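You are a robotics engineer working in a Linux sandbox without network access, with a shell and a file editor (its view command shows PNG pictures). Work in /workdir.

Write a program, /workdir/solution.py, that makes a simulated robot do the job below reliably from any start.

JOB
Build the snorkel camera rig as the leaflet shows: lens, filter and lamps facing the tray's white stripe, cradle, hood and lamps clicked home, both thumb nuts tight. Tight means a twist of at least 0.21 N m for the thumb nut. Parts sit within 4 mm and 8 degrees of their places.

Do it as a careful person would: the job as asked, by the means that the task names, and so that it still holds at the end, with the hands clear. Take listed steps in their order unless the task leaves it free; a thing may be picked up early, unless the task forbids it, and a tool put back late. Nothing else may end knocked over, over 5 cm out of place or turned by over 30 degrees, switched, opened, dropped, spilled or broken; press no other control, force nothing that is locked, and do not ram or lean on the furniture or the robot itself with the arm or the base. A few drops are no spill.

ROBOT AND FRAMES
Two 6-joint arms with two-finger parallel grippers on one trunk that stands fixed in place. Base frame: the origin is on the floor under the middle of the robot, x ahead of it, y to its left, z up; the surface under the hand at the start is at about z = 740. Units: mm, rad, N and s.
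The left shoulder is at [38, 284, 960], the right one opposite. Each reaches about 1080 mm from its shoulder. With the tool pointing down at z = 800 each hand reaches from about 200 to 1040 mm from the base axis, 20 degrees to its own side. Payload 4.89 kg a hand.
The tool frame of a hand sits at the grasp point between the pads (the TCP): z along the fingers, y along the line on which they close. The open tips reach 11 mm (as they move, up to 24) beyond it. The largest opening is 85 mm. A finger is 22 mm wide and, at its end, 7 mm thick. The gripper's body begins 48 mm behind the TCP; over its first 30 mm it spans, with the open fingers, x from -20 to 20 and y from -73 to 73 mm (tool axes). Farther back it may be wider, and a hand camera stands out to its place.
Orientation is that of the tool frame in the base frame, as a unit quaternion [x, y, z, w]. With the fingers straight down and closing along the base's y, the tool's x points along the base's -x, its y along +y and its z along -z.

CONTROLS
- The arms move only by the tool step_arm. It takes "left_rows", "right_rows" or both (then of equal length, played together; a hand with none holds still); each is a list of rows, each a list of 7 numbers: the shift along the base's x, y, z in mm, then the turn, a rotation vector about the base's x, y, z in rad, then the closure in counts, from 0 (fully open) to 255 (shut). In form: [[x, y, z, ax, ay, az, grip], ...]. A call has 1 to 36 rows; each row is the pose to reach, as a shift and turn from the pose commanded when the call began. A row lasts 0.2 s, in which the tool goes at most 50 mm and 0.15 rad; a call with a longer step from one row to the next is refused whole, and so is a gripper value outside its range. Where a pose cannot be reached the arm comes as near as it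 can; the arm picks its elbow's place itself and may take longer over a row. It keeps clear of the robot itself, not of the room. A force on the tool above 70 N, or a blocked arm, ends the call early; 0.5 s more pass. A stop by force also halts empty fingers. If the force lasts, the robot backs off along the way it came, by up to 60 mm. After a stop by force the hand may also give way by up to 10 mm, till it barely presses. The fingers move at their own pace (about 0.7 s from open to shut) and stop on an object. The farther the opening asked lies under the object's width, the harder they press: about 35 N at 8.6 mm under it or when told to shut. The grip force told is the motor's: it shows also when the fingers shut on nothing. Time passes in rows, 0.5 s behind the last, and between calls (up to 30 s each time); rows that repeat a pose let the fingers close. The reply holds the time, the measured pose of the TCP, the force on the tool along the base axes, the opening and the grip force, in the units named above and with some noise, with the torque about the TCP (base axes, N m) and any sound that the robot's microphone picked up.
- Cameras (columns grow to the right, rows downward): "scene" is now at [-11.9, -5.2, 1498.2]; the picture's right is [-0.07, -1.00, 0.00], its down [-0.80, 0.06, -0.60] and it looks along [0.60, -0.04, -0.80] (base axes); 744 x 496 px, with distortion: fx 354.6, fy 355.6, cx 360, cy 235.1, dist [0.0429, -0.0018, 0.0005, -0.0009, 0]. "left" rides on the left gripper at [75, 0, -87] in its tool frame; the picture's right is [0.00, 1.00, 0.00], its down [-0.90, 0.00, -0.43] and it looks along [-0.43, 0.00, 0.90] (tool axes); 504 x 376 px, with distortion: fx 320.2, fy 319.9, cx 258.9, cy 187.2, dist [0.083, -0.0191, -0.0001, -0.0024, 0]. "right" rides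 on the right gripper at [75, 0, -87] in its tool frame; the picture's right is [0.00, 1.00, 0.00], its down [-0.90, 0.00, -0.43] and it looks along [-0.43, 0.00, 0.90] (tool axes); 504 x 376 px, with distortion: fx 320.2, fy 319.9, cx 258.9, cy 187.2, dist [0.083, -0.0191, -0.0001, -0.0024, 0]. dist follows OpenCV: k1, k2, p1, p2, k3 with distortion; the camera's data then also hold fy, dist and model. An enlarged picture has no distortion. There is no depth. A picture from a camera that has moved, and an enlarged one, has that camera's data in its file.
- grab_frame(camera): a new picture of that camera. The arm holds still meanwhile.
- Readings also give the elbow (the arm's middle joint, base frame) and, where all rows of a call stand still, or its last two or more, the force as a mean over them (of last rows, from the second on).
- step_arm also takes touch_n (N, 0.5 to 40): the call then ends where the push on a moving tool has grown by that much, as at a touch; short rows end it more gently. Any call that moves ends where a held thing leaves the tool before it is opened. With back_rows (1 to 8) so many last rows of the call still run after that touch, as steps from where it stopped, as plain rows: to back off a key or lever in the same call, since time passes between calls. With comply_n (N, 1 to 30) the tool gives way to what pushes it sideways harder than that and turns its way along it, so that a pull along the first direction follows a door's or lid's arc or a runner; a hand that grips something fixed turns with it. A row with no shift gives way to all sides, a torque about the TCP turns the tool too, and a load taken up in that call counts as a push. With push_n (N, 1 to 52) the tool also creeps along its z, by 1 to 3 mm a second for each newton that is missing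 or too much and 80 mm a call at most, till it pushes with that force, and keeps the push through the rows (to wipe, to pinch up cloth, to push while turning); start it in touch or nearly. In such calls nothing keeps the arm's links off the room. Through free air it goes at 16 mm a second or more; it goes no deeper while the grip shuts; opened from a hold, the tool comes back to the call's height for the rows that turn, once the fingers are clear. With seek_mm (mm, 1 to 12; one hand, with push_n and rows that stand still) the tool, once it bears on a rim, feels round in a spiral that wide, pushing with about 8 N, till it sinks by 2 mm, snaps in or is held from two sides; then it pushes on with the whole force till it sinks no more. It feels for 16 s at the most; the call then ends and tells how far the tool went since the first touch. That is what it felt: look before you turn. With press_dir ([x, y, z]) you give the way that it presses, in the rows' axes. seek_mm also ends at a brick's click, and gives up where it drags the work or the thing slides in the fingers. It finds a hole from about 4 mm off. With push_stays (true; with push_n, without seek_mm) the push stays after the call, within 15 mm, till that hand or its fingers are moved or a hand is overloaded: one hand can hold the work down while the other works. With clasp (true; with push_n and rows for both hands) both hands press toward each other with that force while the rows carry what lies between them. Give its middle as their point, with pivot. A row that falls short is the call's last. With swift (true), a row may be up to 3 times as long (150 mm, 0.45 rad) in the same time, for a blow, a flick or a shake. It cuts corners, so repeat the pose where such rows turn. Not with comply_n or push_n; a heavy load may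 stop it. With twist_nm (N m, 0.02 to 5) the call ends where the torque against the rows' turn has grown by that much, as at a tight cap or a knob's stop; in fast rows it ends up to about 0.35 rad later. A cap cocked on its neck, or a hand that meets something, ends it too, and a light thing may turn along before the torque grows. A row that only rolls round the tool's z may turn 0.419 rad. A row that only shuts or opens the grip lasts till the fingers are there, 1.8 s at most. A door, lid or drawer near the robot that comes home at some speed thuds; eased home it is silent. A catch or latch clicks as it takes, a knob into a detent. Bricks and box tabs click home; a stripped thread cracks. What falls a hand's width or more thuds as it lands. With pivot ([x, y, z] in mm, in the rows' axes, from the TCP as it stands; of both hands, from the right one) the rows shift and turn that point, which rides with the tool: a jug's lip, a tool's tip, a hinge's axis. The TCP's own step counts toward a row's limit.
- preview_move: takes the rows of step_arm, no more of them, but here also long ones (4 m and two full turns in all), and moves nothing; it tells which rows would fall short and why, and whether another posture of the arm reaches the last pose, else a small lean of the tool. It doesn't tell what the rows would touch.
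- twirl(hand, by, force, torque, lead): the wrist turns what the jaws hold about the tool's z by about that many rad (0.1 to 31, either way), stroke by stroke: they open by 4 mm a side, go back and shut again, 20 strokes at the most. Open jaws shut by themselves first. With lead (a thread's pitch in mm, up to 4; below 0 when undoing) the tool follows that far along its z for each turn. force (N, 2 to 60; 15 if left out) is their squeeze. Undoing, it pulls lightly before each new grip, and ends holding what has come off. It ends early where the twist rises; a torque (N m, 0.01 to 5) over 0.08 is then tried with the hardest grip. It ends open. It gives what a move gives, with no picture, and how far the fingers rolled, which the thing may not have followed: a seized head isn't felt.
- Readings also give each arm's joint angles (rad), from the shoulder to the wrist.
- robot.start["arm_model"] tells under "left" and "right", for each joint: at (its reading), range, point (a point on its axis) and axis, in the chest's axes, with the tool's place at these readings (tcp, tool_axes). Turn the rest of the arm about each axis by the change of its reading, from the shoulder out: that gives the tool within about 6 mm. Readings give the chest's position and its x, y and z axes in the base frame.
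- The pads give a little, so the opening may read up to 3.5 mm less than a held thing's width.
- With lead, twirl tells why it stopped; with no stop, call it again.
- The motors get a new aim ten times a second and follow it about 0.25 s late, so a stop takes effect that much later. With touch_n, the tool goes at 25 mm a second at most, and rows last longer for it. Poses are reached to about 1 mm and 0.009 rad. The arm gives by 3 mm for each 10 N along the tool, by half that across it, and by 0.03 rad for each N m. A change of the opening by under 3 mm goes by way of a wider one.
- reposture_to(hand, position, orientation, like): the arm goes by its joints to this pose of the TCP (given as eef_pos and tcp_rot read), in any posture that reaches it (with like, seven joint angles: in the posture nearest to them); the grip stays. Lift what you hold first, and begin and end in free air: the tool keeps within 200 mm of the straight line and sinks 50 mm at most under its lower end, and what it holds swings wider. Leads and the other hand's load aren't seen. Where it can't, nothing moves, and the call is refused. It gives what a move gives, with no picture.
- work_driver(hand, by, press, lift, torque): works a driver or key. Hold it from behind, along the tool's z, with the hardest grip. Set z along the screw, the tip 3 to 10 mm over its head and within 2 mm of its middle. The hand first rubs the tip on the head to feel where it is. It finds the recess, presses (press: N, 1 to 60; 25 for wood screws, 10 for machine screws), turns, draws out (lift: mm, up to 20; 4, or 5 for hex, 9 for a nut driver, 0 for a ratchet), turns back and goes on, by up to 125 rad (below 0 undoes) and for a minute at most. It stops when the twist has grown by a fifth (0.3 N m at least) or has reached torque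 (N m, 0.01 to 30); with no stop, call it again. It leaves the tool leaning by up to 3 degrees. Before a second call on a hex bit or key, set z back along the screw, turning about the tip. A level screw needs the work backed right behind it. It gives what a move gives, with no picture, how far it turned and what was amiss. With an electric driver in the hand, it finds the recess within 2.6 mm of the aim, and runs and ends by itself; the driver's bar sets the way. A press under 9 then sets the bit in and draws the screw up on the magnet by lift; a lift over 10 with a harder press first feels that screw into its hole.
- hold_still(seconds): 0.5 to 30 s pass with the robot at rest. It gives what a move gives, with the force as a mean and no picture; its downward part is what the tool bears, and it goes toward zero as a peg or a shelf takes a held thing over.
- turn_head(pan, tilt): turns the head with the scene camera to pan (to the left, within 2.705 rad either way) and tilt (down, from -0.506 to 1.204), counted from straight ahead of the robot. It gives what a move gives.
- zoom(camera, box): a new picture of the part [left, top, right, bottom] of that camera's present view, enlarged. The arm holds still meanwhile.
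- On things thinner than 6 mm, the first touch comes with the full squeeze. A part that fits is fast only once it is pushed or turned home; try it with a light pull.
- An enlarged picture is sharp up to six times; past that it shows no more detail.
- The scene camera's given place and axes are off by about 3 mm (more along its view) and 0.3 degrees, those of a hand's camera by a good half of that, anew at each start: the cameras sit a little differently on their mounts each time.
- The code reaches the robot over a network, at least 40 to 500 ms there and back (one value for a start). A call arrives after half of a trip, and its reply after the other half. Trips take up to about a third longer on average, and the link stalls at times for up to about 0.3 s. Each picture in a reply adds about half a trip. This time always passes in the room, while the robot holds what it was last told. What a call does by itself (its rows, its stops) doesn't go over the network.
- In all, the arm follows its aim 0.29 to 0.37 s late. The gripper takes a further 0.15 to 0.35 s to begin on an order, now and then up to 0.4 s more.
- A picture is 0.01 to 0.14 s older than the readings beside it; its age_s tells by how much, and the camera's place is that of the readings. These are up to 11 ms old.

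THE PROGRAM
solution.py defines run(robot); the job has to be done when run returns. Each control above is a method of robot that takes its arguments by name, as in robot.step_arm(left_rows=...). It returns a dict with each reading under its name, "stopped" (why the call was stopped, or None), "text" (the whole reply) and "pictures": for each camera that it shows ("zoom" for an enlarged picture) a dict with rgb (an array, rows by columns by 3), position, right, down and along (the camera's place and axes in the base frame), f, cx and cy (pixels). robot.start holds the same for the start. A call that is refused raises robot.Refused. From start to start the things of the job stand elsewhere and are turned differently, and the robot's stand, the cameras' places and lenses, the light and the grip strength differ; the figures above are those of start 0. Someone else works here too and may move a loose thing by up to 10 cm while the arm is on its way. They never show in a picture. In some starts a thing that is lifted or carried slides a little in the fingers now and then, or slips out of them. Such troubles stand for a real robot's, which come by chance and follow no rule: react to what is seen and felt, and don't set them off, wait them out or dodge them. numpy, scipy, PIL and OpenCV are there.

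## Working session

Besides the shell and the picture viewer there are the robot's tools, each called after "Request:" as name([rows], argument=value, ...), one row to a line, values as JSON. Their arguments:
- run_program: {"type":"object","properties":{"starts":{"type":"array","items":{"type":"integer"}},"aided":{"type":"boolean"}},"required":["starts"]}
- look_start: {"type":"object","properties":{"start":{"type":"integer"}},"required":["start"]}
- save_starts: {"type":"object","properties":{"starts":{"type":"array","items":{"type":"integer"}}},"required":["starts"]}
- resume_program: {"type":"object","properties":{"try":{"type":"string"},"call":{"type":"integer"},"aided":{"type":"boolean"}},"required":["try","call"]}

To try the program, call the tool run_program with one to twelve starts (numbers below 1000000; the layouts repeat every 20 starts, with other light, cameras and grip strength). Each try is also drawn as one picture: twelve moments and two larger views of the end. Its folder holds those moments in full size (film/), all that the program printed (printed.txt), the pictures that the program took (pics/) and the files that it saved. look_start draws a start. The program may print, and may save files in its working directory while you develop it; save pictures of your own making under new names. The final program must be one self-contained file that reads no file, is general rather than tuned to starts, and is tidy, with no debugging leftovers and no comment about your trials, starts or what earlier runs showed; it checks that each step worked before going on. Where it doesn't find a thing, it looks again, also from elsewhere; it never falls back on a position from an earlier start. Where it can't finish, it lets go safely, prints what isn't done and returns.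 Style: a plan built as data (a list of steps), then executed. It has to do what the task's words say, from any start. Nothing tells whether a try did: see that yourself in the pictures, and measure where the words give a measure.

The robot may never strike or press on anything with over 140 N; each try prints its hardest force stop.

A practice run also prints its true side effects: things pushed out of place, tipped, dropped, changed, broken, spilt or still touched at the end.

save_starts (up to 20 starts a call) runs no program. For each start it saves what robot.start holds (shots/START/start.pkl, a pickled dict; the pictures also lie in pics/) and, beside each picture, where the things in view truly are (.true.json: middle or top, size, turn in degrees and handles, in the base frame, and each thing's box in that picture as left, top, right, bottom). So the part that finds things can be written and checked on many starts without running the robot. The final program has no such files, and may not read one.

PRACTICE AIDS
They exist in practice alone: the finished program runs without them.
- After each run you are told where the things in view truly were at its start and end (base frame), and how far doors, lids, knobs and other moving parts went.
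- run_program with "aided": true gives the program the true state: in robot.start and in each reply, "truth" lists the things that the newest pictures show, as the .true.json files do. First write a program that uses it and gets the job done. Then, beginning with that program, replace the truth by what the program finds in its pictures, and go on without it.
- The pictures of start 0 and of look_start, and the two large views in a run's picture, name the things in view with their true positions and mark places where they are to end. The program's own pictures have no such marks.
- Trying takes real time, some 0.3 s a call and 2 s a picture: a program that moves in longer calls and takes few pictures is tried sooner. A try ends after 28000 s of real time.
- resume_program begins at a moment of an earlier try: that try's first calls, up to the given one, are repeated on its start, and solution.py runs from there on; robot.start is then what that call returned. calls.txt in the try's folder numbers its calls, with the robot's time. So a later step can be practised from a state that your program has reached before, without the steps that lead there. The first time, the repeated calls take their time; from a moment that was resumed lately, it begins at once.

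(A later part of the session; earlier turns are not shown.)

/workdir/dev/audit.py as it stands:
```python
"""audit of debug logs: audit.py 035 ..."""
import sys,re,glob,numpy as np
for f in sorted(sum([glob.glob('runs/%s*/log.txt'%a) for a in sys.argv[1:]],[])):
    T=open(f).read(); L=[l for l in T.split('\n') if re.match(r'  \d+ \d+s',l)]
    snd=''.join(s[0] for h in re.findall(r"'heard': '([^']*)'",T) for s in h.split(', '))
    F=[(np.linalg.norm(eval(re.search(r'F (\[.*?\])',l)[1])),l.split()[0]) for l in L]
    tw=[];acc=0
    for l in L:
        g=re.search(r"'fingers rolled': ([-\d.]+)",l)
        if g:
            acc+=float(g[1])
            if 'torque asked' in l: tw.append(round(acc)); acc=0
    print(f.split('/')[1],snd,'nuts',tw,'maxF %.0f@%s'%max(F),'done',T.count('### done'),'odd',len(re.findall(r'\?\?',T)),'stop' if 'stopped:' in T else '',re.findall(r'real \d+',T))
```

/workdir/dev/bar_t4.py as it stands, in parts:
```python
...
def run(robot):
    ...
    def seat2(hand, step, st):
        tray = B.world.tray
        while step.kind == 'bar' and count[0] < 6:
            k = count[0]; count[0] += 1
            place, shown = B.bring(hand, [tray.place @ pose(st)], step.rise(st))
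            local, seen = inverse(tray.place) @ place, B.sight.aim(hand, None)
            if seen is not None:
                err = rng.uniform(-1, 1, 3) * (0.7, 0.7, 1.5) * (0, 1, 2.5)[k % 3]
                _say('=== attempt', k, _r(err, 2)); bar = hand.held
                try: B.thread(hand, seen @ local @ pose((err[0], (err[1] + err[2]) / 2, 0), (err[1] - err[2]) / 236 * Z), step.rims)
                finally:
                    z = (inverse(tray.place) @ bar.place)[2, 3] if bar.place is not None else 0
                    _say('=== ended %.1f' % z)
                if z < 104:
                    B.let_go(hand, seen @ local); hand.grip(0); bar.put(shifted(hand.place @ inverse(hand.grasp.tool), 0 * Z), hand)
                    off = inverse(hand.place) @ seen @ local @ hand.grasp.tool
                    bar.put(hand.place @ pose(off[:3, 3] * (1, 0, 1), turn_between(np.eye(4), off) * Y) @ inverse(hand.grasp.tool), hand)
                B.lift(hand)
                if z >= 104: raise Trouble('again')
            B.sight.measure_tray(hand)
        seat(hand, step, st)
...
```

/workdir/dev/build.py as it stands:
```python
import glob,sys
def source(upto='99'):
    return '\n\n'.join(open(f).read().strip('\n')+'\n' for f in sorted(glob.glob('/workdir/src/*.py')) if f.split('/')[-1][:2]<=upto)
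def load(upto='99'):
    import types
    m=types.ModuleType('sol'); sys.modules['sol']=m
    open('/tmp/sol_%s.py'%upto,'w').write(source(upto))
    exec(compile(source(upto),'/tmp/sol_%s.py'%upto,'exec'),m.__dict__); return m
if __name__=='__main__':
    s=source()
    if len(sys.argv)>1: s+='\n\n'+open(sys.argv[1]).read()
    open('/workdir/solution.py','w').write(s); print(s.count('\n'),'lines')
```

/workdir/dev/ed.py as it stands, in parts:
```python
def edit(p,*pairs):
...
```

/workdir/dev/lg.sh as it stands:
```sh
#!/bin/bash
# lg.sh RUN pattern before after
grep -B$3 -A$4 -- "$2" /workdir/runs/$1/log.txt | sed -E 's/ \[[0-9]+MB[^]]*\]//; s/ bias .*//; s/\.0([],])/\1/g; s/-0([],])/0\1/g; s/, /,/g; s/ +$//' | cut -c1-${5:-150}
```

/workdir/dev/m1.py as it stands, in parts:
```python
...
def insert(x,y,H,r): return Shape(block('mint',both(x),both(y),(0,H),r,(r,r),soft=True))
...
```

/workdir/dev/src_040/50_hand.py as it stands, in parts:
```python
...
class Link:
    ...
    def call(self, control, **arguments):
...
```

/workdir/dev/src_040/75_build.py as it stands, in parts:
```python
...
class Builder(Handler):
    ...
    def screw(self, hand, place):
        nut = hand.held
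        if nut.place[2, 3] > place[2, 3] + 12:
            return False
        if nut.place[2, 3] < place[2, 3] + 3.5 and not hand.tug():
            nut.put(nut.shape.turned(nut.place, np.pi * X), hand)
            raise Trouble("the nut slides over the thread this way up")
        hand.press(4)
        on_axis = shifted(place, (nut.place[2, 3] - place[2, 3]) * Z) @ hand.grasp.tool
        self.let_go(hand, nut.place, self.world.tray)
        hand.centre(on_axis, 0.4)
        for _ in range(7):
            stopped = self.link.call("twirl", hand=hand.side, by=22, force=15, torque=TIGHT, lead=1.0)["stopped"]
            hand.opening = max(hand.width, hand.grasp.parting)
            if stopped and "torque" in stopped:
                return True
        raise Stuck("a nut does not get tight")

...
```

View /workdir/pics/last.png

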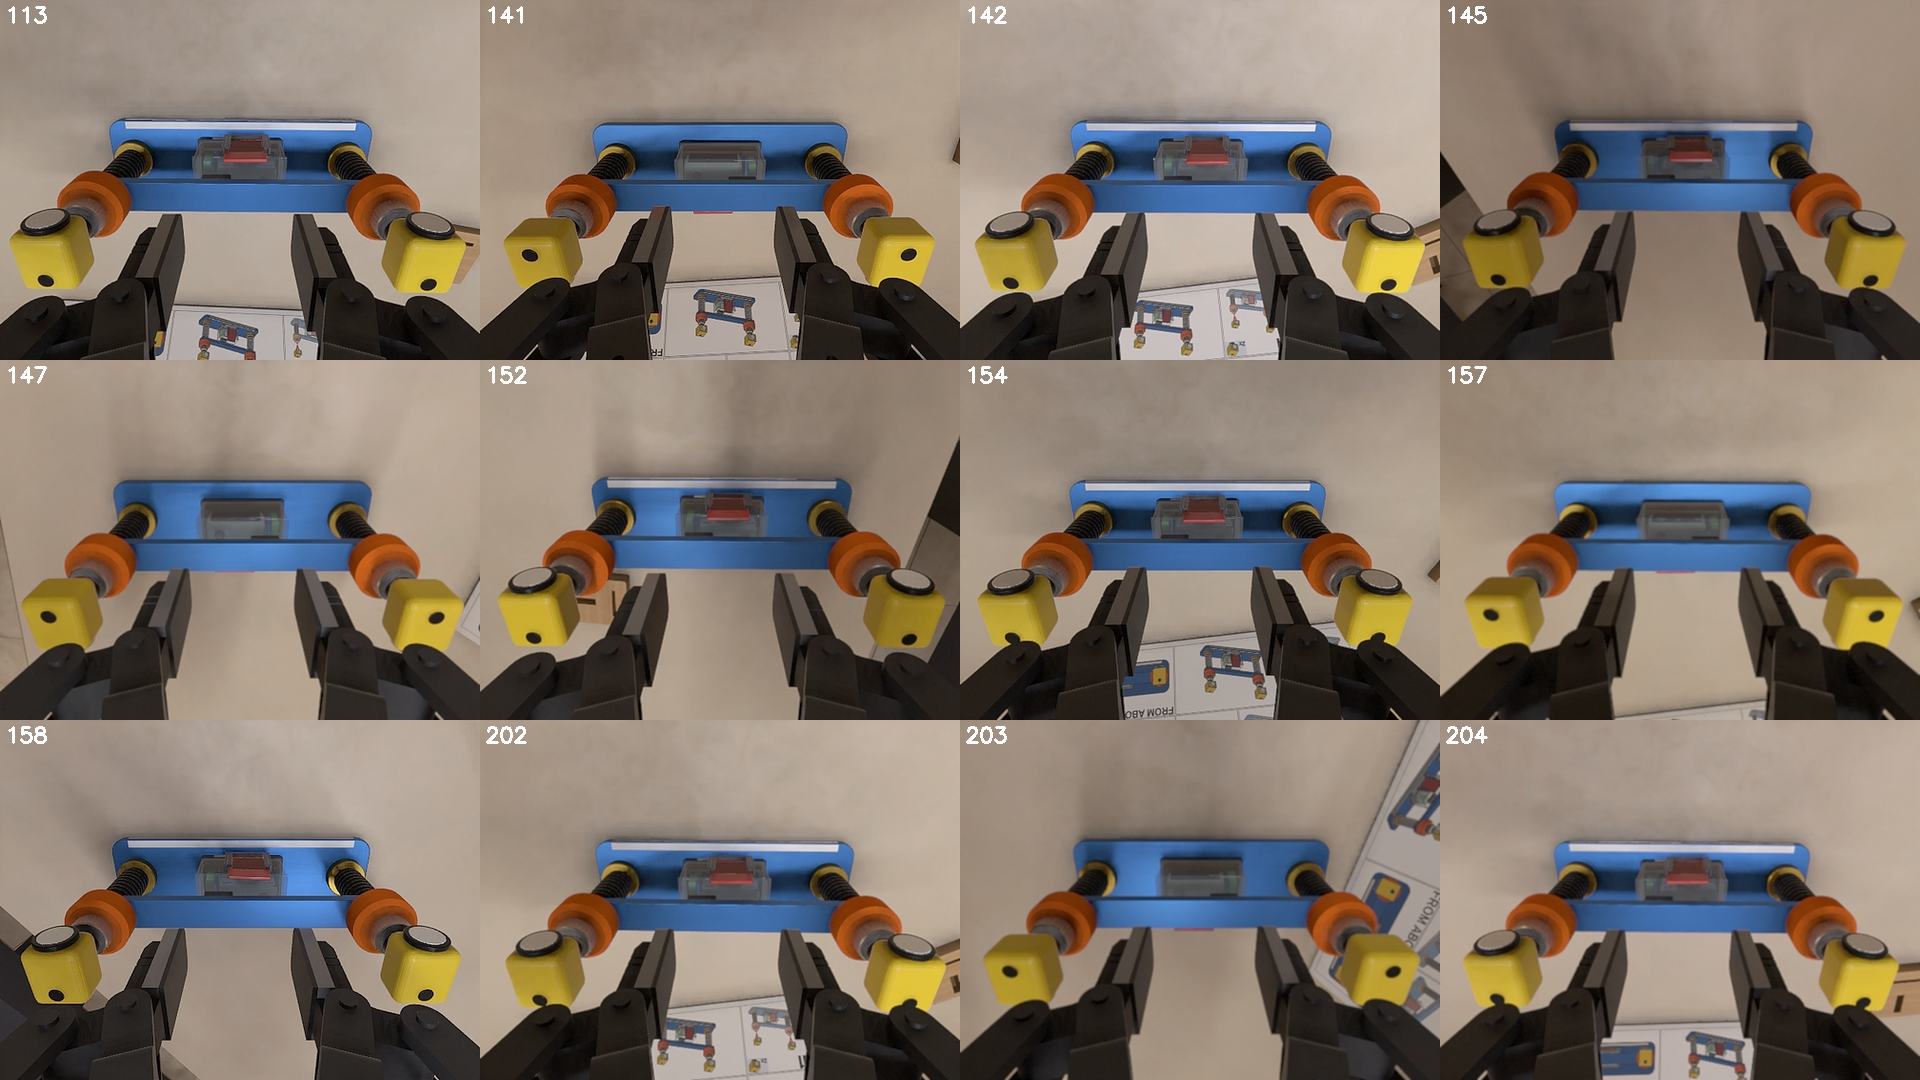

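```bash
cd /workdir && dev/lg.sh 040_start141 "'pop\|popped" 14 10 190; echo ......; dev/lg.sh 040_start141 "fingers rolled" 9 1 260 | grep -v settle | cut -c1-260
```

```text
     settle ['filter'] d [-0.71,0.25,0.01] [-0.006,0.002,0] share 0.83 s 5
     settle ['filter'] d [4.64,1.03,0.05] [-0.012,0.001,0.029] share 0.36 s 5
     settle ['filter'] d [-0.98,-11.25,1.13] [-0.013,-0.014,-0.188] share 0.85 s 5
     settle ['filter'] d [-0.1,-0.04,0] [-0.002,0,0] share 0.82 s 0.4
> aim left hood
  140 look aim
     settle ['tray'] d [0,0.77,0.72] [0,0,0] share 0.81 s 0.6
     settle ['hood'] d [-0.01,0.59,0] [0,0,0.003] share 0.60 s 0.7
  141 252s l n2 [723.5,117.8,909.1] F [-2,-1,0] w 3.3 filter@[-5.13,-26.98,99.99]
  142 254s l n5 [722.3,116.6,889.5] F [1,0,0] w 3.3 filter@[-6.09,-25.27,80.39] {'touch_n': 5}
  143 254s l n1 [723.4,116.6,884.5] F [0,0,0] w 3.3 filter@[-6.33,-27.09,75.39] {'touch_n': 5}
  144 256s l n4 [723.5,116.7,878.6] F [1,0,0] w 3.3 filter@[-6.22,-27.17,69.49] {'touch_n': 5}
  145 258s l n15 [722.6,117,874.3] F [1,0,0] w 3.3 filter@[-5.48,-26.18,65.19] {'touch_n': 5} TOUCH
  146 259s l n13 [723.1,117.7,874.3] F [0,-1,1] w 3.3 filter@[-5.55,-26.03,65.19] {'touch_n': 5} TOUCH
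  147 268s l n3 [721.7,114.4,839] F [0,0,0] w 3.3 filter@[-8.2,-25.73,29.89] {'push_n': 6,'seek_mm': 2.5} stopped in row 3 (left hand): it sank and bears again,or is held from two sides; the
  148 269s l n1 [721.8,114.7,839] F [0,0,1] w 10.6
### a click has popped open
  149 270s l n1 [721.8,114.7,839] F [0,0,0] w 3.0
  150 273s l n10 [722.5,115,838.9] F [-1,0,8] w 3.0  {'push_n': 8}  {'heard': 'snap'}
  151 275s l n1 [722.4,115.1,839] F [0,-1,0] w 11.0
  152 276s l n3 [723.3,115,865.9] F [-1,-1,0] w 11.0
> is_seated left filter
> measure_tray left
  153 280s l n13 [639.5,138,1000.1] F [0,0,-1] w 11.0
  154 look measure_tray
     settle ['tray'] d [0.42,1.65,0] [0,0,0.001] share 0.75 s 3.0
     settle ['filter'] d [1.07,-1.26,0.41] [0,0,-0.005] share 0.43 s 1
......
  392 755s r n1 [677.3,11.6,908.7] F [0,0,1] w 38.0
  393 756s r n1 [677.3,12.8,906.7] F [0,0,0] w 38.0
  394 757s r n1 [678.4,11.6,908.6] F [0,1,0] w 38.0
  395 758s r n1 [677.4,12.4,908.5] F [0,1,0] w 38.0
  396 759s r n1 [677.3,12.4,908.8] F [0,0,0] w 38.0
  397 760s r n1 [678.4,11.5,907.8] F [0,1,0] w 38.0
  398 761s r n1 [677.3,12.6,908.8] F [0,0,-1] w 38.0
  399 762s r n1 [678.3,11.8,907.9] F [0,0,-1] w 38.0
  400 763s r n1 [677.2,11.4,907.9] F [-1,0,0] w 38.0
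   ?? ['fingers rolled: 18.326','strokes: 7']
  401 830s r n0 [676.7,11.5,904.8] F [0,0,0] w 45.5  {'by': 22,'force': 15,'torque': 0.3,'lead': 1.0}  {'fingers rolled': 18.326,'strokes': 7}
   ?? ['fingers rolled: 15.708','strokes: 6']
  402 894s r n0 [677.5,11.8,902.4] F [0,0,0] w 44.9  {'by': 22,'force': 15,'torque': 0.3,'lead': 1.0}  {'fingers rolled': 15.708,'strokes': 6}
   ?? ['fingers rolled: 7.261','strokes: 9']
  403 976s r n0 [678.2,11.6,902] F [1,0,0] w 44.9  {'by': 22,'force': 15,'torque': 0.3,'lead': 1.0}  {'fingers rolled': 7.261,'strokes': 9}
   ?? ['fingers rolled: 14.678','strokes: 7']
  404 1045s r n0 [677.1,11.9,901.6] F [0,-1,0] w 45.4  {'by': 22,'force': 15,'torque': 0.3,'lead': 1.0}  {'fingers rolled': 14.678,'strokes': 7}
   ?? ['fingers rolled: 6.405','strokes: 6']
  405 1107s r n0 [676.9,11.6,901.8] F [-1,0,-1] w 44.1  {'by': 22,'force': 15,'torque': 0.3,'lead': 1.0} the twist at the wrist rose to the torque asked for {'fingers rolled': 6.405,'strokes': 6}
  406 1108s r n3 [677.9,10.6,931.4] F [0,0,0] w 44.1
--
  424 1138s l n2 [720.3,243.3,955.9] F [0,0,0] w 30.0 nut@[117.16,-0.85,191.81]
  425 1140s l n5 [721.5,244.3,935.7] F [0,0,-1] w 30.0 nut@[118.29,-1.64,171.61] {'touch_n': 5}
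  426 1141s l n1 [720.7,242.9,930.6] F [0,1,0] w 30.0 nut@[117.09,-1.29,166.51] {'touch_n': 5}
  427 1143s l n13 [721.2,243.2,907.7] F [0,0,0] w 30.0 nut@[117.23,-1.75,143.61] {'touch_n': 5} TOUCH
  428 1144s l n5 [721.2,243.2,907.6] F [0,0,0] w 30.0 nut@[117.23,-1.75,143.51] {'touch_n': 5} TOUCH
  429 1147s l n10 [721.2,243.3,907.6] F [0,-2,4] w 30.0 nut@[117.28,-1.79,143.51] {'push_n': 4}
  430 1149s l n1 [721.2,243.2,907.6] F [0,0,0] w 37.8
  431 1150s l n1 [721.3,243,905.7] F [0,-1,-1] w 37.8
   ?? ['fingers rolled: 18.151','strokes: 7']
  432 1218s l n0 [720.4,243.4,903.2] F [0,0,0] w 45.0  {'by': 22,'force': 15,'torque': 0.3,'lead': 1.0}  {'fingers rolled': 18.151,'strokes': 7}
   ?? ['fingers rolled: 15.708','strokes: 6']
  433 1283s l n0 [720.5,243.9,901.6] F [0,0,0] w 45.0  {'by': 22,'force': 15,'torque': 0.3,'lead': 1.0}  {'fingers rolled': 15.708,'strokes': 6}
   ?? ['fingers rolled: 7.348','strokes: 7']
  434 1343s l n0 [720.4,243.8,901.4] F [-1,1,0] w 45.0  {'by': 22,'force': 15,'torque': 0.3,'lead': 1.0} the twist at the wrist rose to the torque asked for {'fingers rolled': 7.348,'strokes': 7}
  435 1344s l n3 [720.3,243.6,932.3] F [0,0,0] w 45.0
```

```bash
cd /workdir && awk '/^> (pick|seat|is_seated)/{last=$0} /settle \[.tray.\]/{ if (match($0,/d \[[^]]*\]/)) {split(substr($0,RSTART+3,RLENGTH-4),a,","); if (a[1]*a[1]+a[2]*a[2]>2.2) print NR, last, $0}}' runs/040_start145/log.txt | cut -c1-200
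```

```text
630 > is_seated right nut [340MB cpu 41]      settle ['tray'] d [1.47, 4.25, -0.0] [0.0, 0.0, -0.034] share 0.73 s 3.0
```

```bash
cd /workdir && export OMP_NUM_THREADS=1 OPENBLAS_NUM_THREADS=1 && for r in 029 033 035; do python dev/audit.py $r | grep -o "nuts \[[^]]*\]" | tr '\n' ' '; done; python - <<'E'
import sys; sys.path.insert(0,'dev')
from ed import edit
edit('src/75_build.py',('''        for _ in range(7):
            stopped = self.link.call("twirl", hand=hand.side, by=22, force=15,''','''        for squeeze in (15, 15, 20, 25, 30, 35, 35, 35):
            stopped = self.link.call("twirl", hand=hand.side, by=22, force=squeeze,'''))
E
python dev/mkdrop.py "[]" 1 bar_t4
```

```text
nuts [38, 38] nuts [38, 39] nuts [38, 38] nuts [38, 38] nuts [38, 38] nuts [38, 39] nuts [38, 38] nuts [38, 39] nuts [] nuts [38, 38] nuts [38, 38] nuts [38] nuts [38, 38] nuts [38, 38] nuts [38, 38] nuts [38, 38] nuts [38, 38] nuts [38, 38] nuts [38, 38] nuts [38, 38] nuts [38, 38] nuts [38, 38] nuts [38, 38] nuts [38, 38] nuts [38, 38] nuts [38, 38] nuts [38, 38] nuts [38, 39] nuts [38, 38] nuts [38, 38] nuts [38, 38] nuts [38, 38] nuts [38, 38] nuts [39, 38] nuts [38, 38] nuts [38, 38] 
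```

Request:
run_program(starts=[141,143,146,148,149,150,155,159], aided=true)

```text
start 141: the program ran to its end; ended at 1450 s after 578 calls; force stops 0; side effects: none; picture: runs/041_start141/film.png
truly, at the start (base frame, mm): camera tray middle [698.0, 128.0, 822.0], turned 80.0 degrees; snorkel camera middle [839.0, 426.0, 761.0], turned -147.0 degrees; anti-fog insert middle [739.0, 445.0, 766.0], turned -101.0 degrees; dive filter middle [701.0, 452.0, 775.0], turned -101.0 degrees; bridge bar middle [811.0, 53.0, 745.0], turned -94.0 degrees; trim weight middle [575.0, 120.0, 746.0], turned 105.0 degrees; hand grip middle [677.0, -182.0, 776.0], turned -162.0 degrees; foam float middle [478.0, 92.0, 754.0], turned -55.0 degrees; trim weight middle [739.0, -232.0, 746.0], turned -22.0 degrees; hand grip middle [877.0, -233.0, 776.0], turned -36.0 degrees; foam float middle [594.0, -407.0, 754.0], turned 49.0 degrees; housing cradle middle [462.0, 232.0, 752.0], turned -143.0 degrees; housing hood middle [599.0, 461.0, 771.0], turned 87.0 degrees; thumb nut middle [631.0, -237.0, 747.0], turned 177.0 degrees; dive lamp middle [794.0, -359.0, 761.0], turned 113.0 degrees; thumb nut middle [709.0, -99.0, 747.0], turned -121.0 degrees
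truly, at the end (base frame, mm): camera tray middle [700.0, 128.0, 822.0], turned 79.0 degrees; snorkel camera middle [698.0, 122.0, 785.0], turned 80.0 degrees; anti-fog insert middle [705.0, 160.0, 784.0], turned 80.0 degrees; dive filter middle [725.0, 117.0, 799.0], turned 79.0 degrees; bridge bar middle [699.0, 127.0, 843.0], turned -101.0 degrees; trim weight middle [721.0, 244.0, 760.0], turned 170.0 degrees; hand grip middle [722.0, 243.0, 802.0], turned -146.0 degrees; foam float middle [722.0, 244.0, 862.0], turned 52.0 degrees; trim weight middle [678.0, 13.0, 760.0], turned -73.0 degrees; hand grip middle [678.0, 12.0, 802.0], turned -2.0 degrees; foam float middle [678.0, 12.0, 862.0], turned 144.0 degrees; housing cradle middle [700.0, 128.0, 766.0], turned 80.0 degrees; housing hood middle [704.0, 127.0, 795.0], turned 80.0 degrees; thumb nut middle [678.0, 12.0, 883.0], turned 179.0 degrees; dive lamp middle [680.0, 12.0, 917.0], turned 80.0 degrees; thumb nut middle [722.0, 244.0, 883.0], turned -123.0 degrees
bar: the bar is caught
bar: the bar is caught

start 143: the program ran to its end; ended at 1478 s after 633 calls; force stops 0; side effects: none; picture: runs/041_start143/film.png
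truly, at the start (base frame, mm): camera tray middle [651.0, -140.0, 822.0], turned 10.0 degrees; snorkel camera middle [705.0, 13.0, 761.0], turned -88.0 degrees; anti-fog insert middle [738.0, 220.0, 766.0], turned -67.0 degrees; dive filter middle [703.0, 205.0, 775.0], turned -67.0 degrees; bridge bar middle [430.0, 24.0, 745.0], turned -96.0 degrees; trim weight middle [653.0, -341.0, 746.0], turned -87.0 degrees; hand grip middle [587.0, -317.0, 776.0], turned -112.0 degrees; foam float middle [811.0, -364.0, 754.0], turned 137.0 degrees; trim weight middle [727.0, -410.0, 746.0], turned 172.0 degrees; hand grip middle [837.0, -439.0, 776.0], turned 103.0 degrees; foam float middle [777.0, 8.0, 754.0], turned 170.0 degrees; housing cradle middle [531.0, -10.0, 752.0], turned -154.0 degrees; housing hood middle [453.0, 347.0, 771.0], turned 169.0 degrees; thumb nut middle [686.0, -261.0, 747.0], turned 34.0 degrees; dive lamp middle [594.0, -414.0, 761.0], turned 97.0 degrees; thumb nut middle [417.0, -340.0, 747.0], turned 5.0 degrees
truly, at the end (base frame, mm): camera tray middle [651.0, -139.0, 822.0], turned 11.0 degrees; snorkel camera middle [644.0, -140.0, 785.0], turned 11.0 degrees; anti-fog insert middle [683.0, -133.0, 784.0], turned 11.0 degrees; dive filter middle [650.0, -167.0, 799.0], turned 11.0 degrees; bridge bar middle [650.0, -139.0, 843.0], turned -169.0 degrees; trim weight middle [767.0, -117.0, 760.0], turned -132.0 degrees; hand grip middle [535.0, -162.0, 802.0], turned -101.0 degrees; foam float middle [767.0, -117.0, 862.0], turned 147.0 degrees; trim weight middle [535.0, -161.0, 760.0], turned 155.0 degrees; hand grip middle [767.0, -118.0, 802.0], turned 156.0 degrees; foam float middle [535.0, -161.0, 862.0], turned -164.0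 degrees; housing cradle middle [651.0, -139.0, 766.0], turned 11.0 degrees; housing hood middle [652.0, -143.0, 795.0], turned 11.0 degrees; thumb nut middle [767.0, -117.0, 883.0], turned 20.0 degrees; dive lamp middle [767.0, -119.0, 917.0], turned 10.0 degrees; thumb nut middle [535.0, -161.0, 883.0], turned 2.0 degrees
hood: the hood is no longer in the right hand
hood: the right hand can't put the hood there
weight: the weight is no longer in the right hand
bar: the bar is caught
nut: the nut is no longer in the right hand

start 146: the program ran to its end; ended at 1675 s after 633 calls; force stops 0; side effects: none; picture: runs/041_start146/film.png
truly, at the start (base frame, mm): camera tray middle [669.0, 10.0, 822.0], turned -90.0 degrees; snorkel camera middle [477.0, 14.0, 761.0], turned -169.0 degrees; anti-fog insert middle [753.0, 374.0, 766.0], turned -91.0 degrees; dive filter middle [714.0, 375.0, 775.0], turned -91.0 degrees; bridge bar middle [842.0, 91.0, 745.0], turned -91.0 degrees; trim weight middle [575.0, -75.0, 746.0], turned -116.0 degrees; hand grip middle [773.0, -26.0, 776.0], turned -81.0 degrees; foam float middle [446.0, -69.0, 754.0], turned 68.0 degrees; trim weight middle [736.0, -385.0, 746.0], turned 38.0 degrees; hand grip middle [732.0, -176.0, 776.0], turned -164.0 degrees; foam float middle [903.0, -305.0, 754.0], turned 22.0 degrees; housing cradle middle [451.0, 217.0, 752.0], turned -30.0 degrees; housing hood middle [926.0, 299.0, 771.0], turned -142.0 degrees; thumb nut middle [734.0, -242.0, 747.0], turned 147.0 degrees; dive lamp middle [942.0, -423.0, 761.0], turned -6.0 degrees; thumb nut middle [615.0, -312.0, 747.0], turned 38.0 degrees
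truly, at the end (base frame, mm): camera tray middle [672.0, 10.0, 822.0], turned -89.0 degrees; snorkel camera middle [673.0, 17.0, 785.0], turned -89.0 degrees; anti-fog insert middle [673.0, -22.0, 784.0], turned -89.0 degrees; dive filter middle [646.0, 17.0, 799.0], turned -89.0 degrees; bridge bar middle [673.0, 9.0, 843.0], turned -89.0 degrees; trim weight middle [671.0, 128.0, 760.0], turned -130.0 degrees; hand grip middle [671.0, 128.0, 802.0], turned -124.0 degrees; foam float middle [671.0, 128.0, 862.0], turned 23.0 degrees; trim weight middle [674.0, -108.0, 760.0], turned 52.0 degrees; hand grip middle [674.0, -108.0, 802.0], turned 171.0 degrees; foam float middle [674.0, -108.0, 862.0], turned 70.0 degrees; housing cradle middle [672.0, 10.0, 766.0], turned -89.0 degrees; housing hood middle [668.0, 10.0, 795.0], turned -89.0 degrees; thumb nut middle [673.0, -108.0, 883.0], turned 132.0 degrees; dive lamp middle [671.0, -108.0, 917.0], turned -89.0 degrees; thumb nut middle [670.0, 128.0, 883.0], turned 32.0 degrees
bar: an end of the bar bears on its post
bar: the bar has moved

start 148: the program ran to its end; ended at 1424 s after 507 calls; force stops 0; side effects: none; picture: runs/041_start148/film.png
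truly, at the start (base frame, mm): camera tray middle [719.0, 60.0, 822.0], turned -90.0 degrees; snorkel camera middle [678.0, 288.0, 761.0], turned 102.0 degrees; anti-fog insert middle [718.0, 384.0, 766.0], turned -101.0 degrees; dive filter middle [681.0, 391.0, 775.0], turned -101.0 degrees; bridge bar middle [844.0, 124.0, 745.0], turned -90.0 degrees; trim weight middle [675.0, -140.0, 746.0], turned -103.0 degrees; hand grip middle [873.0, -332.0, 776.0], turned -179.0 degrees; foam float middle [816.0, -419.0, 754.0], turned 40.0 degrees; trim weight middle [616.0, -21.0, 746.0], turned -113.0 degrees; hand grip middle [762.0, -247.0, 776.0], turned 122.0 degrees; foam float middle [512.0, -18.0, 754.0], turned -174.0 degrees; housing cradle middle [552.0, 131.0, 752.0], turned -8.0 degrees; housing hood middle [740.0, 516.0, 771.0], turned 148.0 degrees; thumb nut middle [949.0, -218.0, 747.0], turned 43.0 degrees; dive lamp middle [834.0, -239.0, 761.0], turned 95.0 degrees; thumb nut middle [765.0, -154.0, 747.0], turned -32.0 degrees
truly, at the end (base frame, mm): camera tray middle [719.0, 61.0, 822.0], turned -90.0 degrees; snorkel camera middle [720.0, 67.0, 785.0], turned -90.0 degrees; anti-fog insert middle [720.0, 29.0, 784.0], turned -91.0 degrees; dive filter middle [693.0, 68.0, 799.0], turned -90.0 degrees; bridge bar middle [719.0, 62.0, 843.0], turned 90.0 degrees; trim weight middle [719.0, -57.0, 760.0], turned -130.0 degrees; hand grip middle [718.0, -57.0, 802.0], turned -165.0 degrees; foam float middle [718.0, -57.0, 862.0], turned 146.0 degrees; trim weight middle [720.0, 179.0, 760.0], turned -52.0 degrees; hand grip middle [720.0, 179.0, 802.0], turned 156.0 degrees; foam float middle [719.0, 180.0, 862.0], turned 125.0 degrees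; housing cradle middle [719.0, 61.0, 766.0], turned -90.0 degrees; housing hood middle [715.0, 61.0, 795.0], turned -90.0 degrees; thumb nut middle [718.0, -57.0, 883.0], turned 36.0 degrees; dive lamp middle [716.0, -57.0, 917.0], turned -90.0 degrees; thumb nut middle [719.0, 179.0, 883.0], turned -57.0 degrees
bar: the bar is caught

start 149: the program ran to its end; ended at 1778 s after 696 calls; force stops 0; side effects: none; picture: runs/041_start149/film.png
truly, at the start (base frame, mm): camera tray middle [487.0, 13.0, 822.0], turned 68.0 degrees; snorkel camera middle [685.0, 259.0, 761.0], turned 112.0 degrees; anti-fog insert middle [772.0, 377.0, 766.0], turned -74.0 degrees; dive filter middle [735.0, 367.0, 775.0], turned -74.0 degrees; bridge bar middle [732.0, -15.0, 745.0], turned -89.0 degrees; trim weight middle [664.0, -54.0, 746.0], turned 107.0 degrees; hand grip middle [776.0, -207.0, 776.0], turned -162.0 degrees; foam float middle [646.0, 42.0, 754.0], turned -102.0 degrees; trim weight middle [541.0, -336.0, 746.0], turned 59.0 degrees; hand grip middle [726.0, -292.0, 776.0], turned -59.0 degrees; foam float middle [511.0, -208.0, 754.0], turned -14.0 degrees; housing cradle middle [644.0, 142.0, 752.0], turned 8.0 degrees; housing hood middle [428.0, 322.0, 771.0], turned 97.0 degrees; thumb nut middle [850.0, -352.0, 747.0], turned -72.0 degrees; dive lamp middle [640.0, -138.0, 761.0], turned 20.0 degrees; thumb nut middle [662.0, -454.0, 747.0], turned -75.0 degrees
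truly, at the end (base frame, mm): camera tray middle [486.0, 14.0, 822.0], turned 68.0 degrees; snorkel camera middle [482.0, 9.0, 785.0], turned 68.0 degrees; anti-fog insert middle [497.0, 44.0, 784.0], turned 68.0 degrees; dive filter middle [508.0, -2.0, 799.0], turned 68.0 degrees; bridge bar middle [486.0, 14.0, 843.0], turned -112.0 degrees; trim weight middle [529.0, 124.0, 760.0], turned 146.0 degrees; hand grip middle [442.0, -95.0, 802.0], turned -66.0 degrees; foam float middle [530.0, 124.0, 862.0], turned -62.0 degrees; trim weight middle [442.0, -96.0, 760.0], turned -172.0 degrees; hand grip middle [529.0, 124.0, 802.0], turned -3.0 degrees; foam float middle [442.0, -96.0, 862.0], turned 41.0 degrees; housing cradle middle [486.0, 14.0, 766.0], turned 68.0 degrees; housing hood middle [489.0, 13.0, 795.0], turned 68.0 degrees; thumb nut middle [529.0, 124.0, 883.0], turned -60.0 degrees; dive lamp middle [444.0, -96.0, 917.0], turned 68.0 degrees; thumb nut middle [442.0, -96.0, 883.0], turned -57.0 degrees
bar: again
lamp: the lamp is no longer in the left hand

start 150: the program ran to its end; ended at 1686 s after 591 calls; force stops 0; side effects: none; picture: runs/041_start150/film.png
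truly, at the start (base frame, mm): camera tray middle [554.0, 37.0, 822.0], turned -4.0 degrees; snorkel camera middle [829.0, 375.0, 761.0], turned -92.0 degrees; anti-fog insert middle [717.0, 288.0, 766.0], turned -88.0 degrees; dive filter middle [679.0, 286.0, 775.0], turned -88.0 degrees; bridge bar middle [735.0, -177.0, 745.0], turned 83.0 degrees; trim weight middle [993.0, -243.0, 746.0], turned 43.0 degrees; hand grip middle [457.0, -377.0, 776.0], turned 32.0 degrees; foam float middle [590.0, -390.0, 754.0], turned 33.0 degrees; trim weight middle [496.0, -507.0, 746.0], turned -24.0 degrees; hand grip middle [613.0, -72.0, 776.0], turned 91.0 degrees; foam float middle [986.0, -331.0, 754.0], turned 98.0 degrees; housing cradle middle [534.0, 156.0, 752.0], turned -165.0 degrees; housing hood middle [522.0, 313.0, 771.0], turned 100.0 degrees; thumb nut middle [558.0, -114.0, 747.0], turned 81.0 degrees; dive lamp middle [773.0, -482.0, 761.0], turned 16.0 degrees; thumb nut middle [585.0, -173.0, 747.0], turned 118.0 degrees
truly, at the end (base frame, mm): camera tray middle [554.0, 38.0, 822.0], turned -4.0 degrees; snorkel camera middle [547.0, 39.0, 785.0], turned -4.0 degrees; anti-fog insert middle [586.0, 37.0, 784.0], turned -4.0 degrees; dive filter middle [545.0, 12.0, 799.0], turned -4.0 degrees; bridge bar middle [553.0, 38.0, 843.0], turned -4.0 degrees; trim weight middle [671.0, 31.0, 760.0], turned 69.0 degrees; hand grip middle [672.0, 31.0, 802.0], turned 88.0 degrees; foam float middle [436.0, 46.0, 862.0], turned 45.0 degrees; trim weight middle [436.0, 46.0, 760.0], turned 18.0 degrees; hand grip middle [436.0, 45.0, 802.0], turned 160.0 degrees; foam float middle [672.0, 31.0, 862.0], turned 96.0 degrees; housing cradle middle [554.0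, 38.0, 766.0], turned -4.0 degrees; housing hood middle [553.0, 34.0, 795.0], turned -4.0 degrees; thumb nut middle [671.0, 30.0, 883.0], turned 81.0 degrees; dive lamp middle [671.0, 28.0, 917.0], turned -4.0 degrees; thumb nut middle [436.0, 45.0, 883.0], turned 121.0 degrees
bar: an end of the bar bears on its post

start 155: the program ran to its end; ended at 1651 s after 656 calls; force stops 0; side effects: none; picture: runs/041_start155/film.png
truly, at the start (base frame, mm): camera tray middle [430.0, 2.0, 822.0], turned 159.0 degrees; snorkel camera middle [545.0, 469.0, 761.0], turned -67.0 degrees; anti-fog insert middle [760.0, 420.0, 766.0], turned -52.0 degrees; dive filter middle [730.0, 396.0, 775.0], turned -52.0 degrees; bridge bar middle [669.0, 109.0, 745.0], turned 111.0 degrees; trim weight middle [477.0, -245.0, 746.0], turned 102.0 degrees; hand grip middle [617.0, -87.0, 776.0], turned -74.0 degrees; foam float middle [692.0, -105.0, 754.0], turned 26.0 degrees; trim weight middle [652.0, -288.0, 746.0], turned -25.0 degrees; hand grip middle [692.0, -186.0, 776.0], turned 133.0 degrees; foam float middle [648.0, -430.0, 754.0], turned -97.0 degrees; housing cradle middle [426.0, 267.0, 752.0], turned -62.0 degrees; housing hood middle [424.0, 498.0, 771.0], turned 173.0 degrees; thumb nut middle [513.0, -343.0, 747.0], turned -67.0 degrees; dive lamp middle [777.0, -206.0, 761.0], turned -25.0 degrees; thumb nut middle [798.0, -315.0, 747.0], turned -120.0 degrees
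truly, at the end (base frame, mm): camera tray middle [429.0, 2.0, 822.0], turned 160.0 degrees; snorkel camera middle [436.0, 1.0, 785.0], turned 160.0 degrees; anti-fog insert middle [399.0, 13.0, 784.0], turned 159.0 degrees; dive filter middle [444.0, 25.0, 799.0], turned 160.0 degrees; bridge bar middle [430.0, 3.0, 843.0], turned 160.0 degrees; trim weight middle [318.0, 43.0, 760.0], turned 68.0 degrees; hand grip middle [319.0, 43.0, 802.0], turned -14.0 degrees; foam float middle [318.0, 44.0, 862.0], turned -9.0 degrees; trim weight middle [540.0, -39.0, 760.0], turned 49.0 degrees; hand grip middle [540.0, -38.0, 802.0], turned 142.0 degrees; foam float middle [539.0, -39.0, 862.0], turned -92.0 degrees; housing cradle middle [429.0, 2.0, 766.0], turned 160.0 degrees; housing hood middle [430.0, 6.0, 795.0], turned 160.0 degrees; thumb nut middle [318.0, 43.0, 883.0], turned -56.0 degrees; dive lamp middle [319.0, 45.0, 917.0], turned 159.0 degrees; thumb nut middle [540.0, -38.0, 883.0], turned -118.0 degrees
bar: the bar is caught

start 159: the program ran to its end; ended at 1539 s after 598 calls; force stops 0; side effects: none; picture: runs/041_start159/film.png
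truly, at the start (base frame, mm): camera tray middle [669.0, 60.0, 822.0], turned -90.0 degrees; snorkel camera middle [820.0, 422.0, 761.0], turned -89.0 degrees; anti-fog insert middle [738.0, 329.0, 766.0], turned -119.0 degrees; dive filter middle [705.0, 348.0, 775.0], turned -119.0 degrees; bridge bar middle [811.0, 78.0, 745.0], turned -72.0 degrees; trim weight middle [470.0, -151.0, 746.0], turned 77.0 degrees; hand grip middle [482.0, 44.0, 776.0], turned -121.0 degrees; foam float middle [556.0, 64.0, 754.0], turned 116.0 degrees; trim weight middle [760.0, -416.0, 746.0], turned 38.0 degrees; hand grip middle [493.0, -276.0, 776.0], turned -107.0 degrees; foam float middle [836.0, -302.0, 754.0], turned 61.0 degrees; housing cradle middle [546.0, 183.0, 752.0], turned -58.0 degrees; housing hood middle [544.0, 420.0, 771.0], turned -48.0 degrees; thumb nut middle [732.0, -305.0, 747.0], turned -137.0 degrees; dive lamp middle [766.0, -139.0, 761.0], turned -165.0 degrees; thumb nut middle [541.0, -214.0, 747.0], turned -130.0 degrees
truly, at the end (base frame, mm): camera tray middle [672.0, 60.0, 822.0], turned -89.0 degrees; snorkel camera middle [673.0, 66.0, 785.0], turned -89.0 degrees; anti-fog insert middle [673.0, 28.0, 784.0], turned -89.0 degrees; dive filter middle [646.0, 65.0, 799.0], turned -90.0 degrees; bridge bar middle [672.0, 59.0, 843.0], turned -89.0 degrees; trim weight middle [669.0, 178.0, 760.0], turned 132.0 degrees; hand grip middle [675.0, -58.0, 802.0], turned -160.0 degrees; foam float middle [669.0, 178.0, 862.0], turned 57.0 degrees; trim weight middle [674.0, -58.0, 760.0], turned 83.0 degrees; hand grip middle [670.0, 178.0, 802.0], turned -63.0 degrees; foam float middle [674.0, -59.0, 862.0], turned 152.0 degrees; housing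 cradle middle [672.0, 60.0, 766.0], turned -89.0 degrees; housing hood middle [668.0, 60.0, 795.0], turned -89.0 degrees; thumb nut middle [674.0, -58.0, 883.0], turned -146.0 degrees; dive lamp middle [672.0, -58.0, 917.0], turned -89.0 degrees; thumb nut middle [669.0, 178.0, 883.0], turned -126.0 degrees
cradle: the cradle has moved
```

```bash
cd /workdir && export OMP_NUM_THREADS=1 OPENBLAS_NUM_THREADS=1; python dev/audit.py 041; for f in runs/041*/log.txt; do echo -n "$f: "; grep -h "^=== \(attempt\|ended\)\|^### bar" $f | sed 's/=== attempt . //; s/=== ended//; s/### bar://' | tr '\n' ' '; echo; done; grep -h "fingers rolled'" runs/041_start141/log.txt | grep -v '??' | cut -c1-220; python dev/build.py
```

```text
041_start141 ssss nuts [38, 44] maxF 9@548 done 0 odd 6  []
041_start143 sstss nuts [38, 39] maxF 9@628 done 0 odd 6  []
041_start146 ssss nuts [38, 38] maxF 12@392 done 0 odd 6  []
041_start148 ssss nuts [51, 38] maxF 10@502 done 0 odd 7  []
041_start149 ssss nuts [38, 38] maxF 10@44 done 0 odd 6  []
041_start150 ssss nuts [38, 38] maxF 12@384 done 0 odd 6  []
041_start155 ssss nuts [39, 38] maxF 11@408 done 0 odd 6  []
041_start159 ssss nuts [38, 38] maxF 9@61 done 0 odd 6  []
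runs/041_start141/log.txt: [-0.0, 0.0, -0.0]  129.4  the bar is caught [-0.18, 0.1, -1.07]  98.7  the bar is caught 
runs/041_start143/log.txt: [-0.0, -0.0, 0.0]  98.3 [-0.22, 0.62, -1.31]  97.6  the bar is caught 
runs/041_start146/log.txt: [-0.0, -0.0, 0.0]  100.6 [-0.25, -0.47, 0.58]  97.3 [0.36, 0.53, 1.81]  98.7 [-0.0, -0.0, -0.0]  98.4 [-0.51, -0.12, -0.3]  99.5 [-0.31, -0.89, -2.27]  135.7  an end of the bar bears on its post  the bar has moved 
runs/041_start148/log.txt: [-0.0, 0.0, 0.0]  99.1 [0.62, -0.39, 0.97]  98.9  the bar is caught 
runs/041_start149/log.txt: [0.0, 0.0, 0.0]  97.6 [-0.0, -0.49, 1.27]  97.9 [0.07, 0.57, 3.42]  119.5  again [0.0, -0.0, 0.0]  98.2 [-0.17, -0.03, -0.64]  99.0 [1.24, 0.19, -1.95]  98.3 
runs/041_start150/log.txt: [-0.0, -0.0, 0.0]  97.8 [-0.2, 0.67, 0.88]  97.6 [1.46, 0.51, -0.44]  100.5 [0.0, 0.0, -0.0]  98.8 [0.63, -0.42, 0.74]  97.9 [1.25, -1.54, -1.93]  135.4  an end of the bar bears on its post 
runs/041_start155/log.txt: [0.0, -0.0, -0.0]  98.8 [0.18, 0.27, 0.5]  99.3 [-0.19, -0.06, -2.18]  98.8 [0.0, 0.0, -0.0]  98.2 [0.55, -0.18, -1.08]  97.9  the bar is caught 
runs/041_start159/log.txt: [0.0, 0.0, -0.0]  98.2 [-0.19, 0.4, -0.56]  99.5 [1.35, 0.22, -1.65]  98.7 [-0.0, 0.0, 0.0]  98.4 [-0.24, 0.24, 1.26]  98.4 [-0.89, -1.3, 1.86]  98.0 
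  488 1003s r n0 [678.2, 11.2, 905.7] F [0.0, -1.0, -0.0] w 44.0  {'by': 22, 'force': 15, 'torque': 0.3, 'lead': 1.0}  {'fingers rolled': 18.326, 'strokes': 7}
  489 1067s r n0 [677.7, 11.6, 904.1] F [-0.0, 0.0, -1.0] w 44.0  {'by': 22, 'force': 15, 'torque': 0.3, 'lead': 1.0}  {'fingers rolled': 15.708, 'strokes': 6}
  490 1103s r n0 [678.1, 11.8, 904.2] F [0.0, 1.0, -0.0] w 43.0  {'by': 22, 'force': 20, 'torque': 0.3, 'lead': 1.0} the twist at the wrist rose to the torque asked for {'fingers rolled': 4.311, 'strokes': 4}
  519 1218s l n0 [721.6, 243.8, 904.5] F [0.0, 1.0, -1.0] w 45.1  {'by': 22, 'force': 15, 'torque': 0.3, 'lead': 1.0}  {'fingers rolled': 18.151, 'strokes': 7}
  520 1284s l n0 [721.6, 243.7, 902.3] F [-0.0, -0.0, 1.0] w 45.1  {'by': 22, 'force': 15, 'torque': 0.3, 'lead': 1.0}  {'fingers rolled': 15.708, 'strokes': 6}
  521 1357s l n0 [721.7, 243.9, 901.3] F [-0.0, -0.0, 0.0] w 45.1  {'by': 22, 'force': 20, 'torque': 0.3, 'lead': 1.0} the twist at the wrist rose to the torque asked for {'fingers rolled': 10.489, 'strokes': 8}
2187 lines
```

```bash
cd /workdir && dev/lg.sh 041_start141 "=== attempt 0" 14 24 170; echo; grep -h "fingers rolled'\|??" runs/041_start148/log.txt | cut -c1-220; dev/lg.sh 041_start143 "can't put the hood" 22 6 170 | grep -v settle
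```

```text
  277 528s l n1 [814.7,102.8,764.7] F [0,0,1] w 27.9
  278 530s l n5 [813.1,102.7,854.3] F [1,-1,-2] Ty -0.08 w 27.9 bar@[-55.81,-120.96,89.39]
  279 531s l n3 [813.1,103,939.4] F [-1,0,-2] Ty -0.09 w 27.9 bar@[-55.58,-120.99,174.63]
  280 536s l n18 [713.9,84.1,955] F [1,0,-1] Ty -0.10 w 27.9 bar@[0.75,-48.26,190.15]
  281 537s l n5 [692.2,79.7,956.2] F [0,0,-2] Ty -0.10 w 27.9 bar@[0.6,-0.49,191.79]
> measure_hold left
  282 look measure_hold
     settle ['bar'] d [1.23,0.96,-0.1] [0,0.011,0.045] share 0.79 s 5
     settle ['bar'] d [14.44,-0.44,-0.01] [0.001,-0.006,0.019] share 0.35 s 5
     settle ['bar'] d [-4.46,2.65,-0.04] [-0.002,0.006,-0.091] share 0.72 s 5
     settle ['bar'] d [0.12,0.16,0.06] [-0.004,0.001,0.001] share 0.75 s 0.4
> aim left
  283 look aim
     settle ['tray'] d [-0.83,-0.51,0.46] [0,0,0.001] share 0.73 s 0.6
=== attempt 0 [0,0,0]
  284 539s l n2 [691.6,78.2,955.8] F [0,0,-1] Ty -0.11 w 27.9 bar@[-1.31,-0.7,190.85]
  285 540s l n3 [691.6,78.1,955.8] F [-1,0,-2] Ty -0.10 w 27.9 bar@[-1.41,-0.72,190.85]
  286 542s l n7 [691.4,78.1,932.4] F [-1,0,-2] Ty -0.12 w 27.9 bar@[-1.45,-0.52,167.45]
  287 550s l n36 [691.5,78.5,924.6] F [1,-1,-2] Ty -0.07 w 27.9 bar@[-1,-0.51,159.72]
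  288 552s l n4 [691.3,78.3,919.8] F [0,0,-3] Ty -0.12 w 27.9 bar@[-1.24,-0.27,154.9] {'touch_n': 5}
  289 553s l n3 [691.3,78.2,919.6] F [0,0,-2] Ty -0.10 w 27.9 bar@[-1.19,-0.28,154.99]
  290 555s l n5 [691.3,78.2,904.9] F [3,0,-2] Ty -0.07 w 27.9 bar@[-1.19,-0.28,140.29]
  291 563s l n36 [691.6,80.1,899.8] F [1,-1,-2] Ty -0.09 w 27.9 bar@[0.49,-0.44,134.72]
  292 571s l n36 [691.6,78.7,897.1] F [0,2,0] Ty -0.10 w 27.9 bar@[-0.83,-0.68,132.13]
  293 572s l n4 [691.4,78.9,894.5] F [1,1,-1] Ty -0.12 w 27.9 bar@[-0.54,-0.41,129.78] {'touch_n': 5} TOUCH
  294 574s l n3 [691.4,78.9,894.5] F [0,-1,-3] Ty -0.16 w 27.9 bar@[-0.55,-0.34,129.77]
  295 575s l n2 [691.4,78.9,894.5] F [-1,-1,-2] Ty -0.15 w 27.9 bar@[-0.55,-0.34,129.77]
  296 576s l n11 [691.4,78.9,894.7] F [-1,0,-2] Ty -0.07 w 27.9 bar@[-0.59,-0.31,129.89] {'touch_n': 5} TOUCH
  297 577s l n11 [691.4,79,894.3] F [3,1,-2] Ty -0.09 w 27.9 bar@[-0.56,-0.3,129.35] {'touch_n': 5} TOUCH
=== ended 129.4
> lift left
> straighten
> tug
  298 578s l n30 [690.6,79,895.3] F [-1,0,-3] Ty -0.07 w 27.9 bar@[-0.67,0.33,130.42] {'touch_n': 6} TOUCH
  299 580s l n3 [690.6,79,895.3] F [1,-1,-2] Ty -0.03 w 27.9 bar@[-0.67,0.33,130.42]
  300 581s l n30 [690.7,79,895.8] F [0,1,-3] Ty 0.02 w 27.9 bar@[-0.65,0.23,130.92] {'touch_n': 6} TOUCH
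  301 582s l n3 [690.7,78.9,895.8] F [0,0,-2] Ty -0.03 w 27.9 bar@[-0.72,0.31,130.98]
  302 583s l n1 [690.7,79,895.7] F [0,0,2] Ty 0.19 w 27.9 bar@[-0.72,0.29,130.69]
     tug True

   ?? ['fingers rolled: 18.151', 'strokes: 7']
  419 928s l n0 [719.6, 178.6, 903.3] F [-0.0, -0.0, -0.0] w 45.0  {'by': 22, 'force': 15, 'torque': 0.3, 'lead': 1.0}  {'fingers rolled': 18.151, 'strokes': 7}
   ?? ['fingers rolled: 15.882', 'strokes: 6']
  420 994s l n0 [719.0, 178.8, 900.5] F [-1.0, -1.0, 0.0] w 45.0  {'by': 22, 'force': 15, 'torque': 0.3, 'lead': 1.0}  {'fingers rolled': 15.882, 'strokes': 6}
   ?? ['fingers rolled: 13.614', 'strokes: 7']
  421 1065s l n0 [719.9, 178.9, 899.6] F [-0.0, -0.0, -0.0] w 44.8  {'by': 22, 'force': 20, 'torque': 0.3, 'lead': 1.0}  {'fingers rolled': 13.614, 'strokes': 7}
   ?? ['fingers rolled: 3.648', 'strokes: 4']
  422 1105s l n0 [718.6, 179.4, 900.1] F [-0.0, 1.0, -1.0] w 42.9  {'by': 22, 'force': 25, 'torque': 0.3, 'lead': 1.0} the twist at the wrist rose to the torque asked for {'fingers rolled': 3.648, 'strokes': 4}
   ?? ['fingers rolled: 18.326', 'strokes: 7']
  449 1216s r n0 [718.8, -57.0, 906.0] F [-1.0, -1.0, -0.0] w 44.1  {'by': 22, 'force': 15, 'torque': 0.3, 'lead': 1.0}  {'fingers rolled': 18.326, 'strokes': 7}
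   ?? ['fingers rolled: 15.708', 'strokes: 6']
  450 1283s r n0 [718.2, -57.2, 904.8] F [0.0, 1.0, -1.0] w 44.1  {'by': 22, 'force': 15, 'torque': 0.3, 'lead': 1.0}  {'fingers rolled': 15.708, 'strokes': 6}
   ?? ['fingers rolled: 4.276', 'strokes: 4']
  451 1321s r n0 [718.7, -56.9, 904.4] F [-0.0, 0.0, -0.0] w 43.1  {'by': 22, 'force': 20, 'torque': 0.3, 'lead': 1.0} the twist at the wrist rose to the torque asked for {'fingers rolled': 4.276, 'strokes': 4}
  125 236s r n19 [528,162,875.6] F [0,0,0] w 63.0
> locate right hood
  126 look locate
    at [525.9,166.3,741.2,108.7]
  127 238s r n2 [528.4,159.8,875.8] F [0,0,0] w 63.0
  128 240s r n5 [527.5,158.7,828.6] F [0,2,0] w 63.0  {'touch_n': 7}
> confirm right hood
  129 look confirm
  130 243s r n4 [527.5,158,790.7] F [0,-1,-1] w 63.0  {'touch_n': 7}
  131 244s r n1 [527.2,159.2,791] F [0,0,0] w 63.0
  132 246s r n1 [527.3,159.1,791.3] F [0,0,0] w 47.7
> seat right hood
  133 247s r n5 [525.6,159.7,881.5] F [-1,0,0] w 47.7 hood@[-69.8,323.56,90.2]
  134 251s r n14 [645.4,-140,885.1] F [0,0,-1] w 47.7 hood@[1.51,0.66,93.79]
> measure_hold right
  135 look measure_hold
### hood: the right hand can't put the hood there
> recover
> put_away right
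> lift right
  136 252s r n2 [644.4,-141,903.5] F [1,1,0] w 47.7 hood@[-6.67,-3.1,126.03]
> set_down right
  137 255s r n8 [574.3,18.1,857.9] F [0,0,0] w 47.7 hood@[-29.24,179.85,86.77]
```

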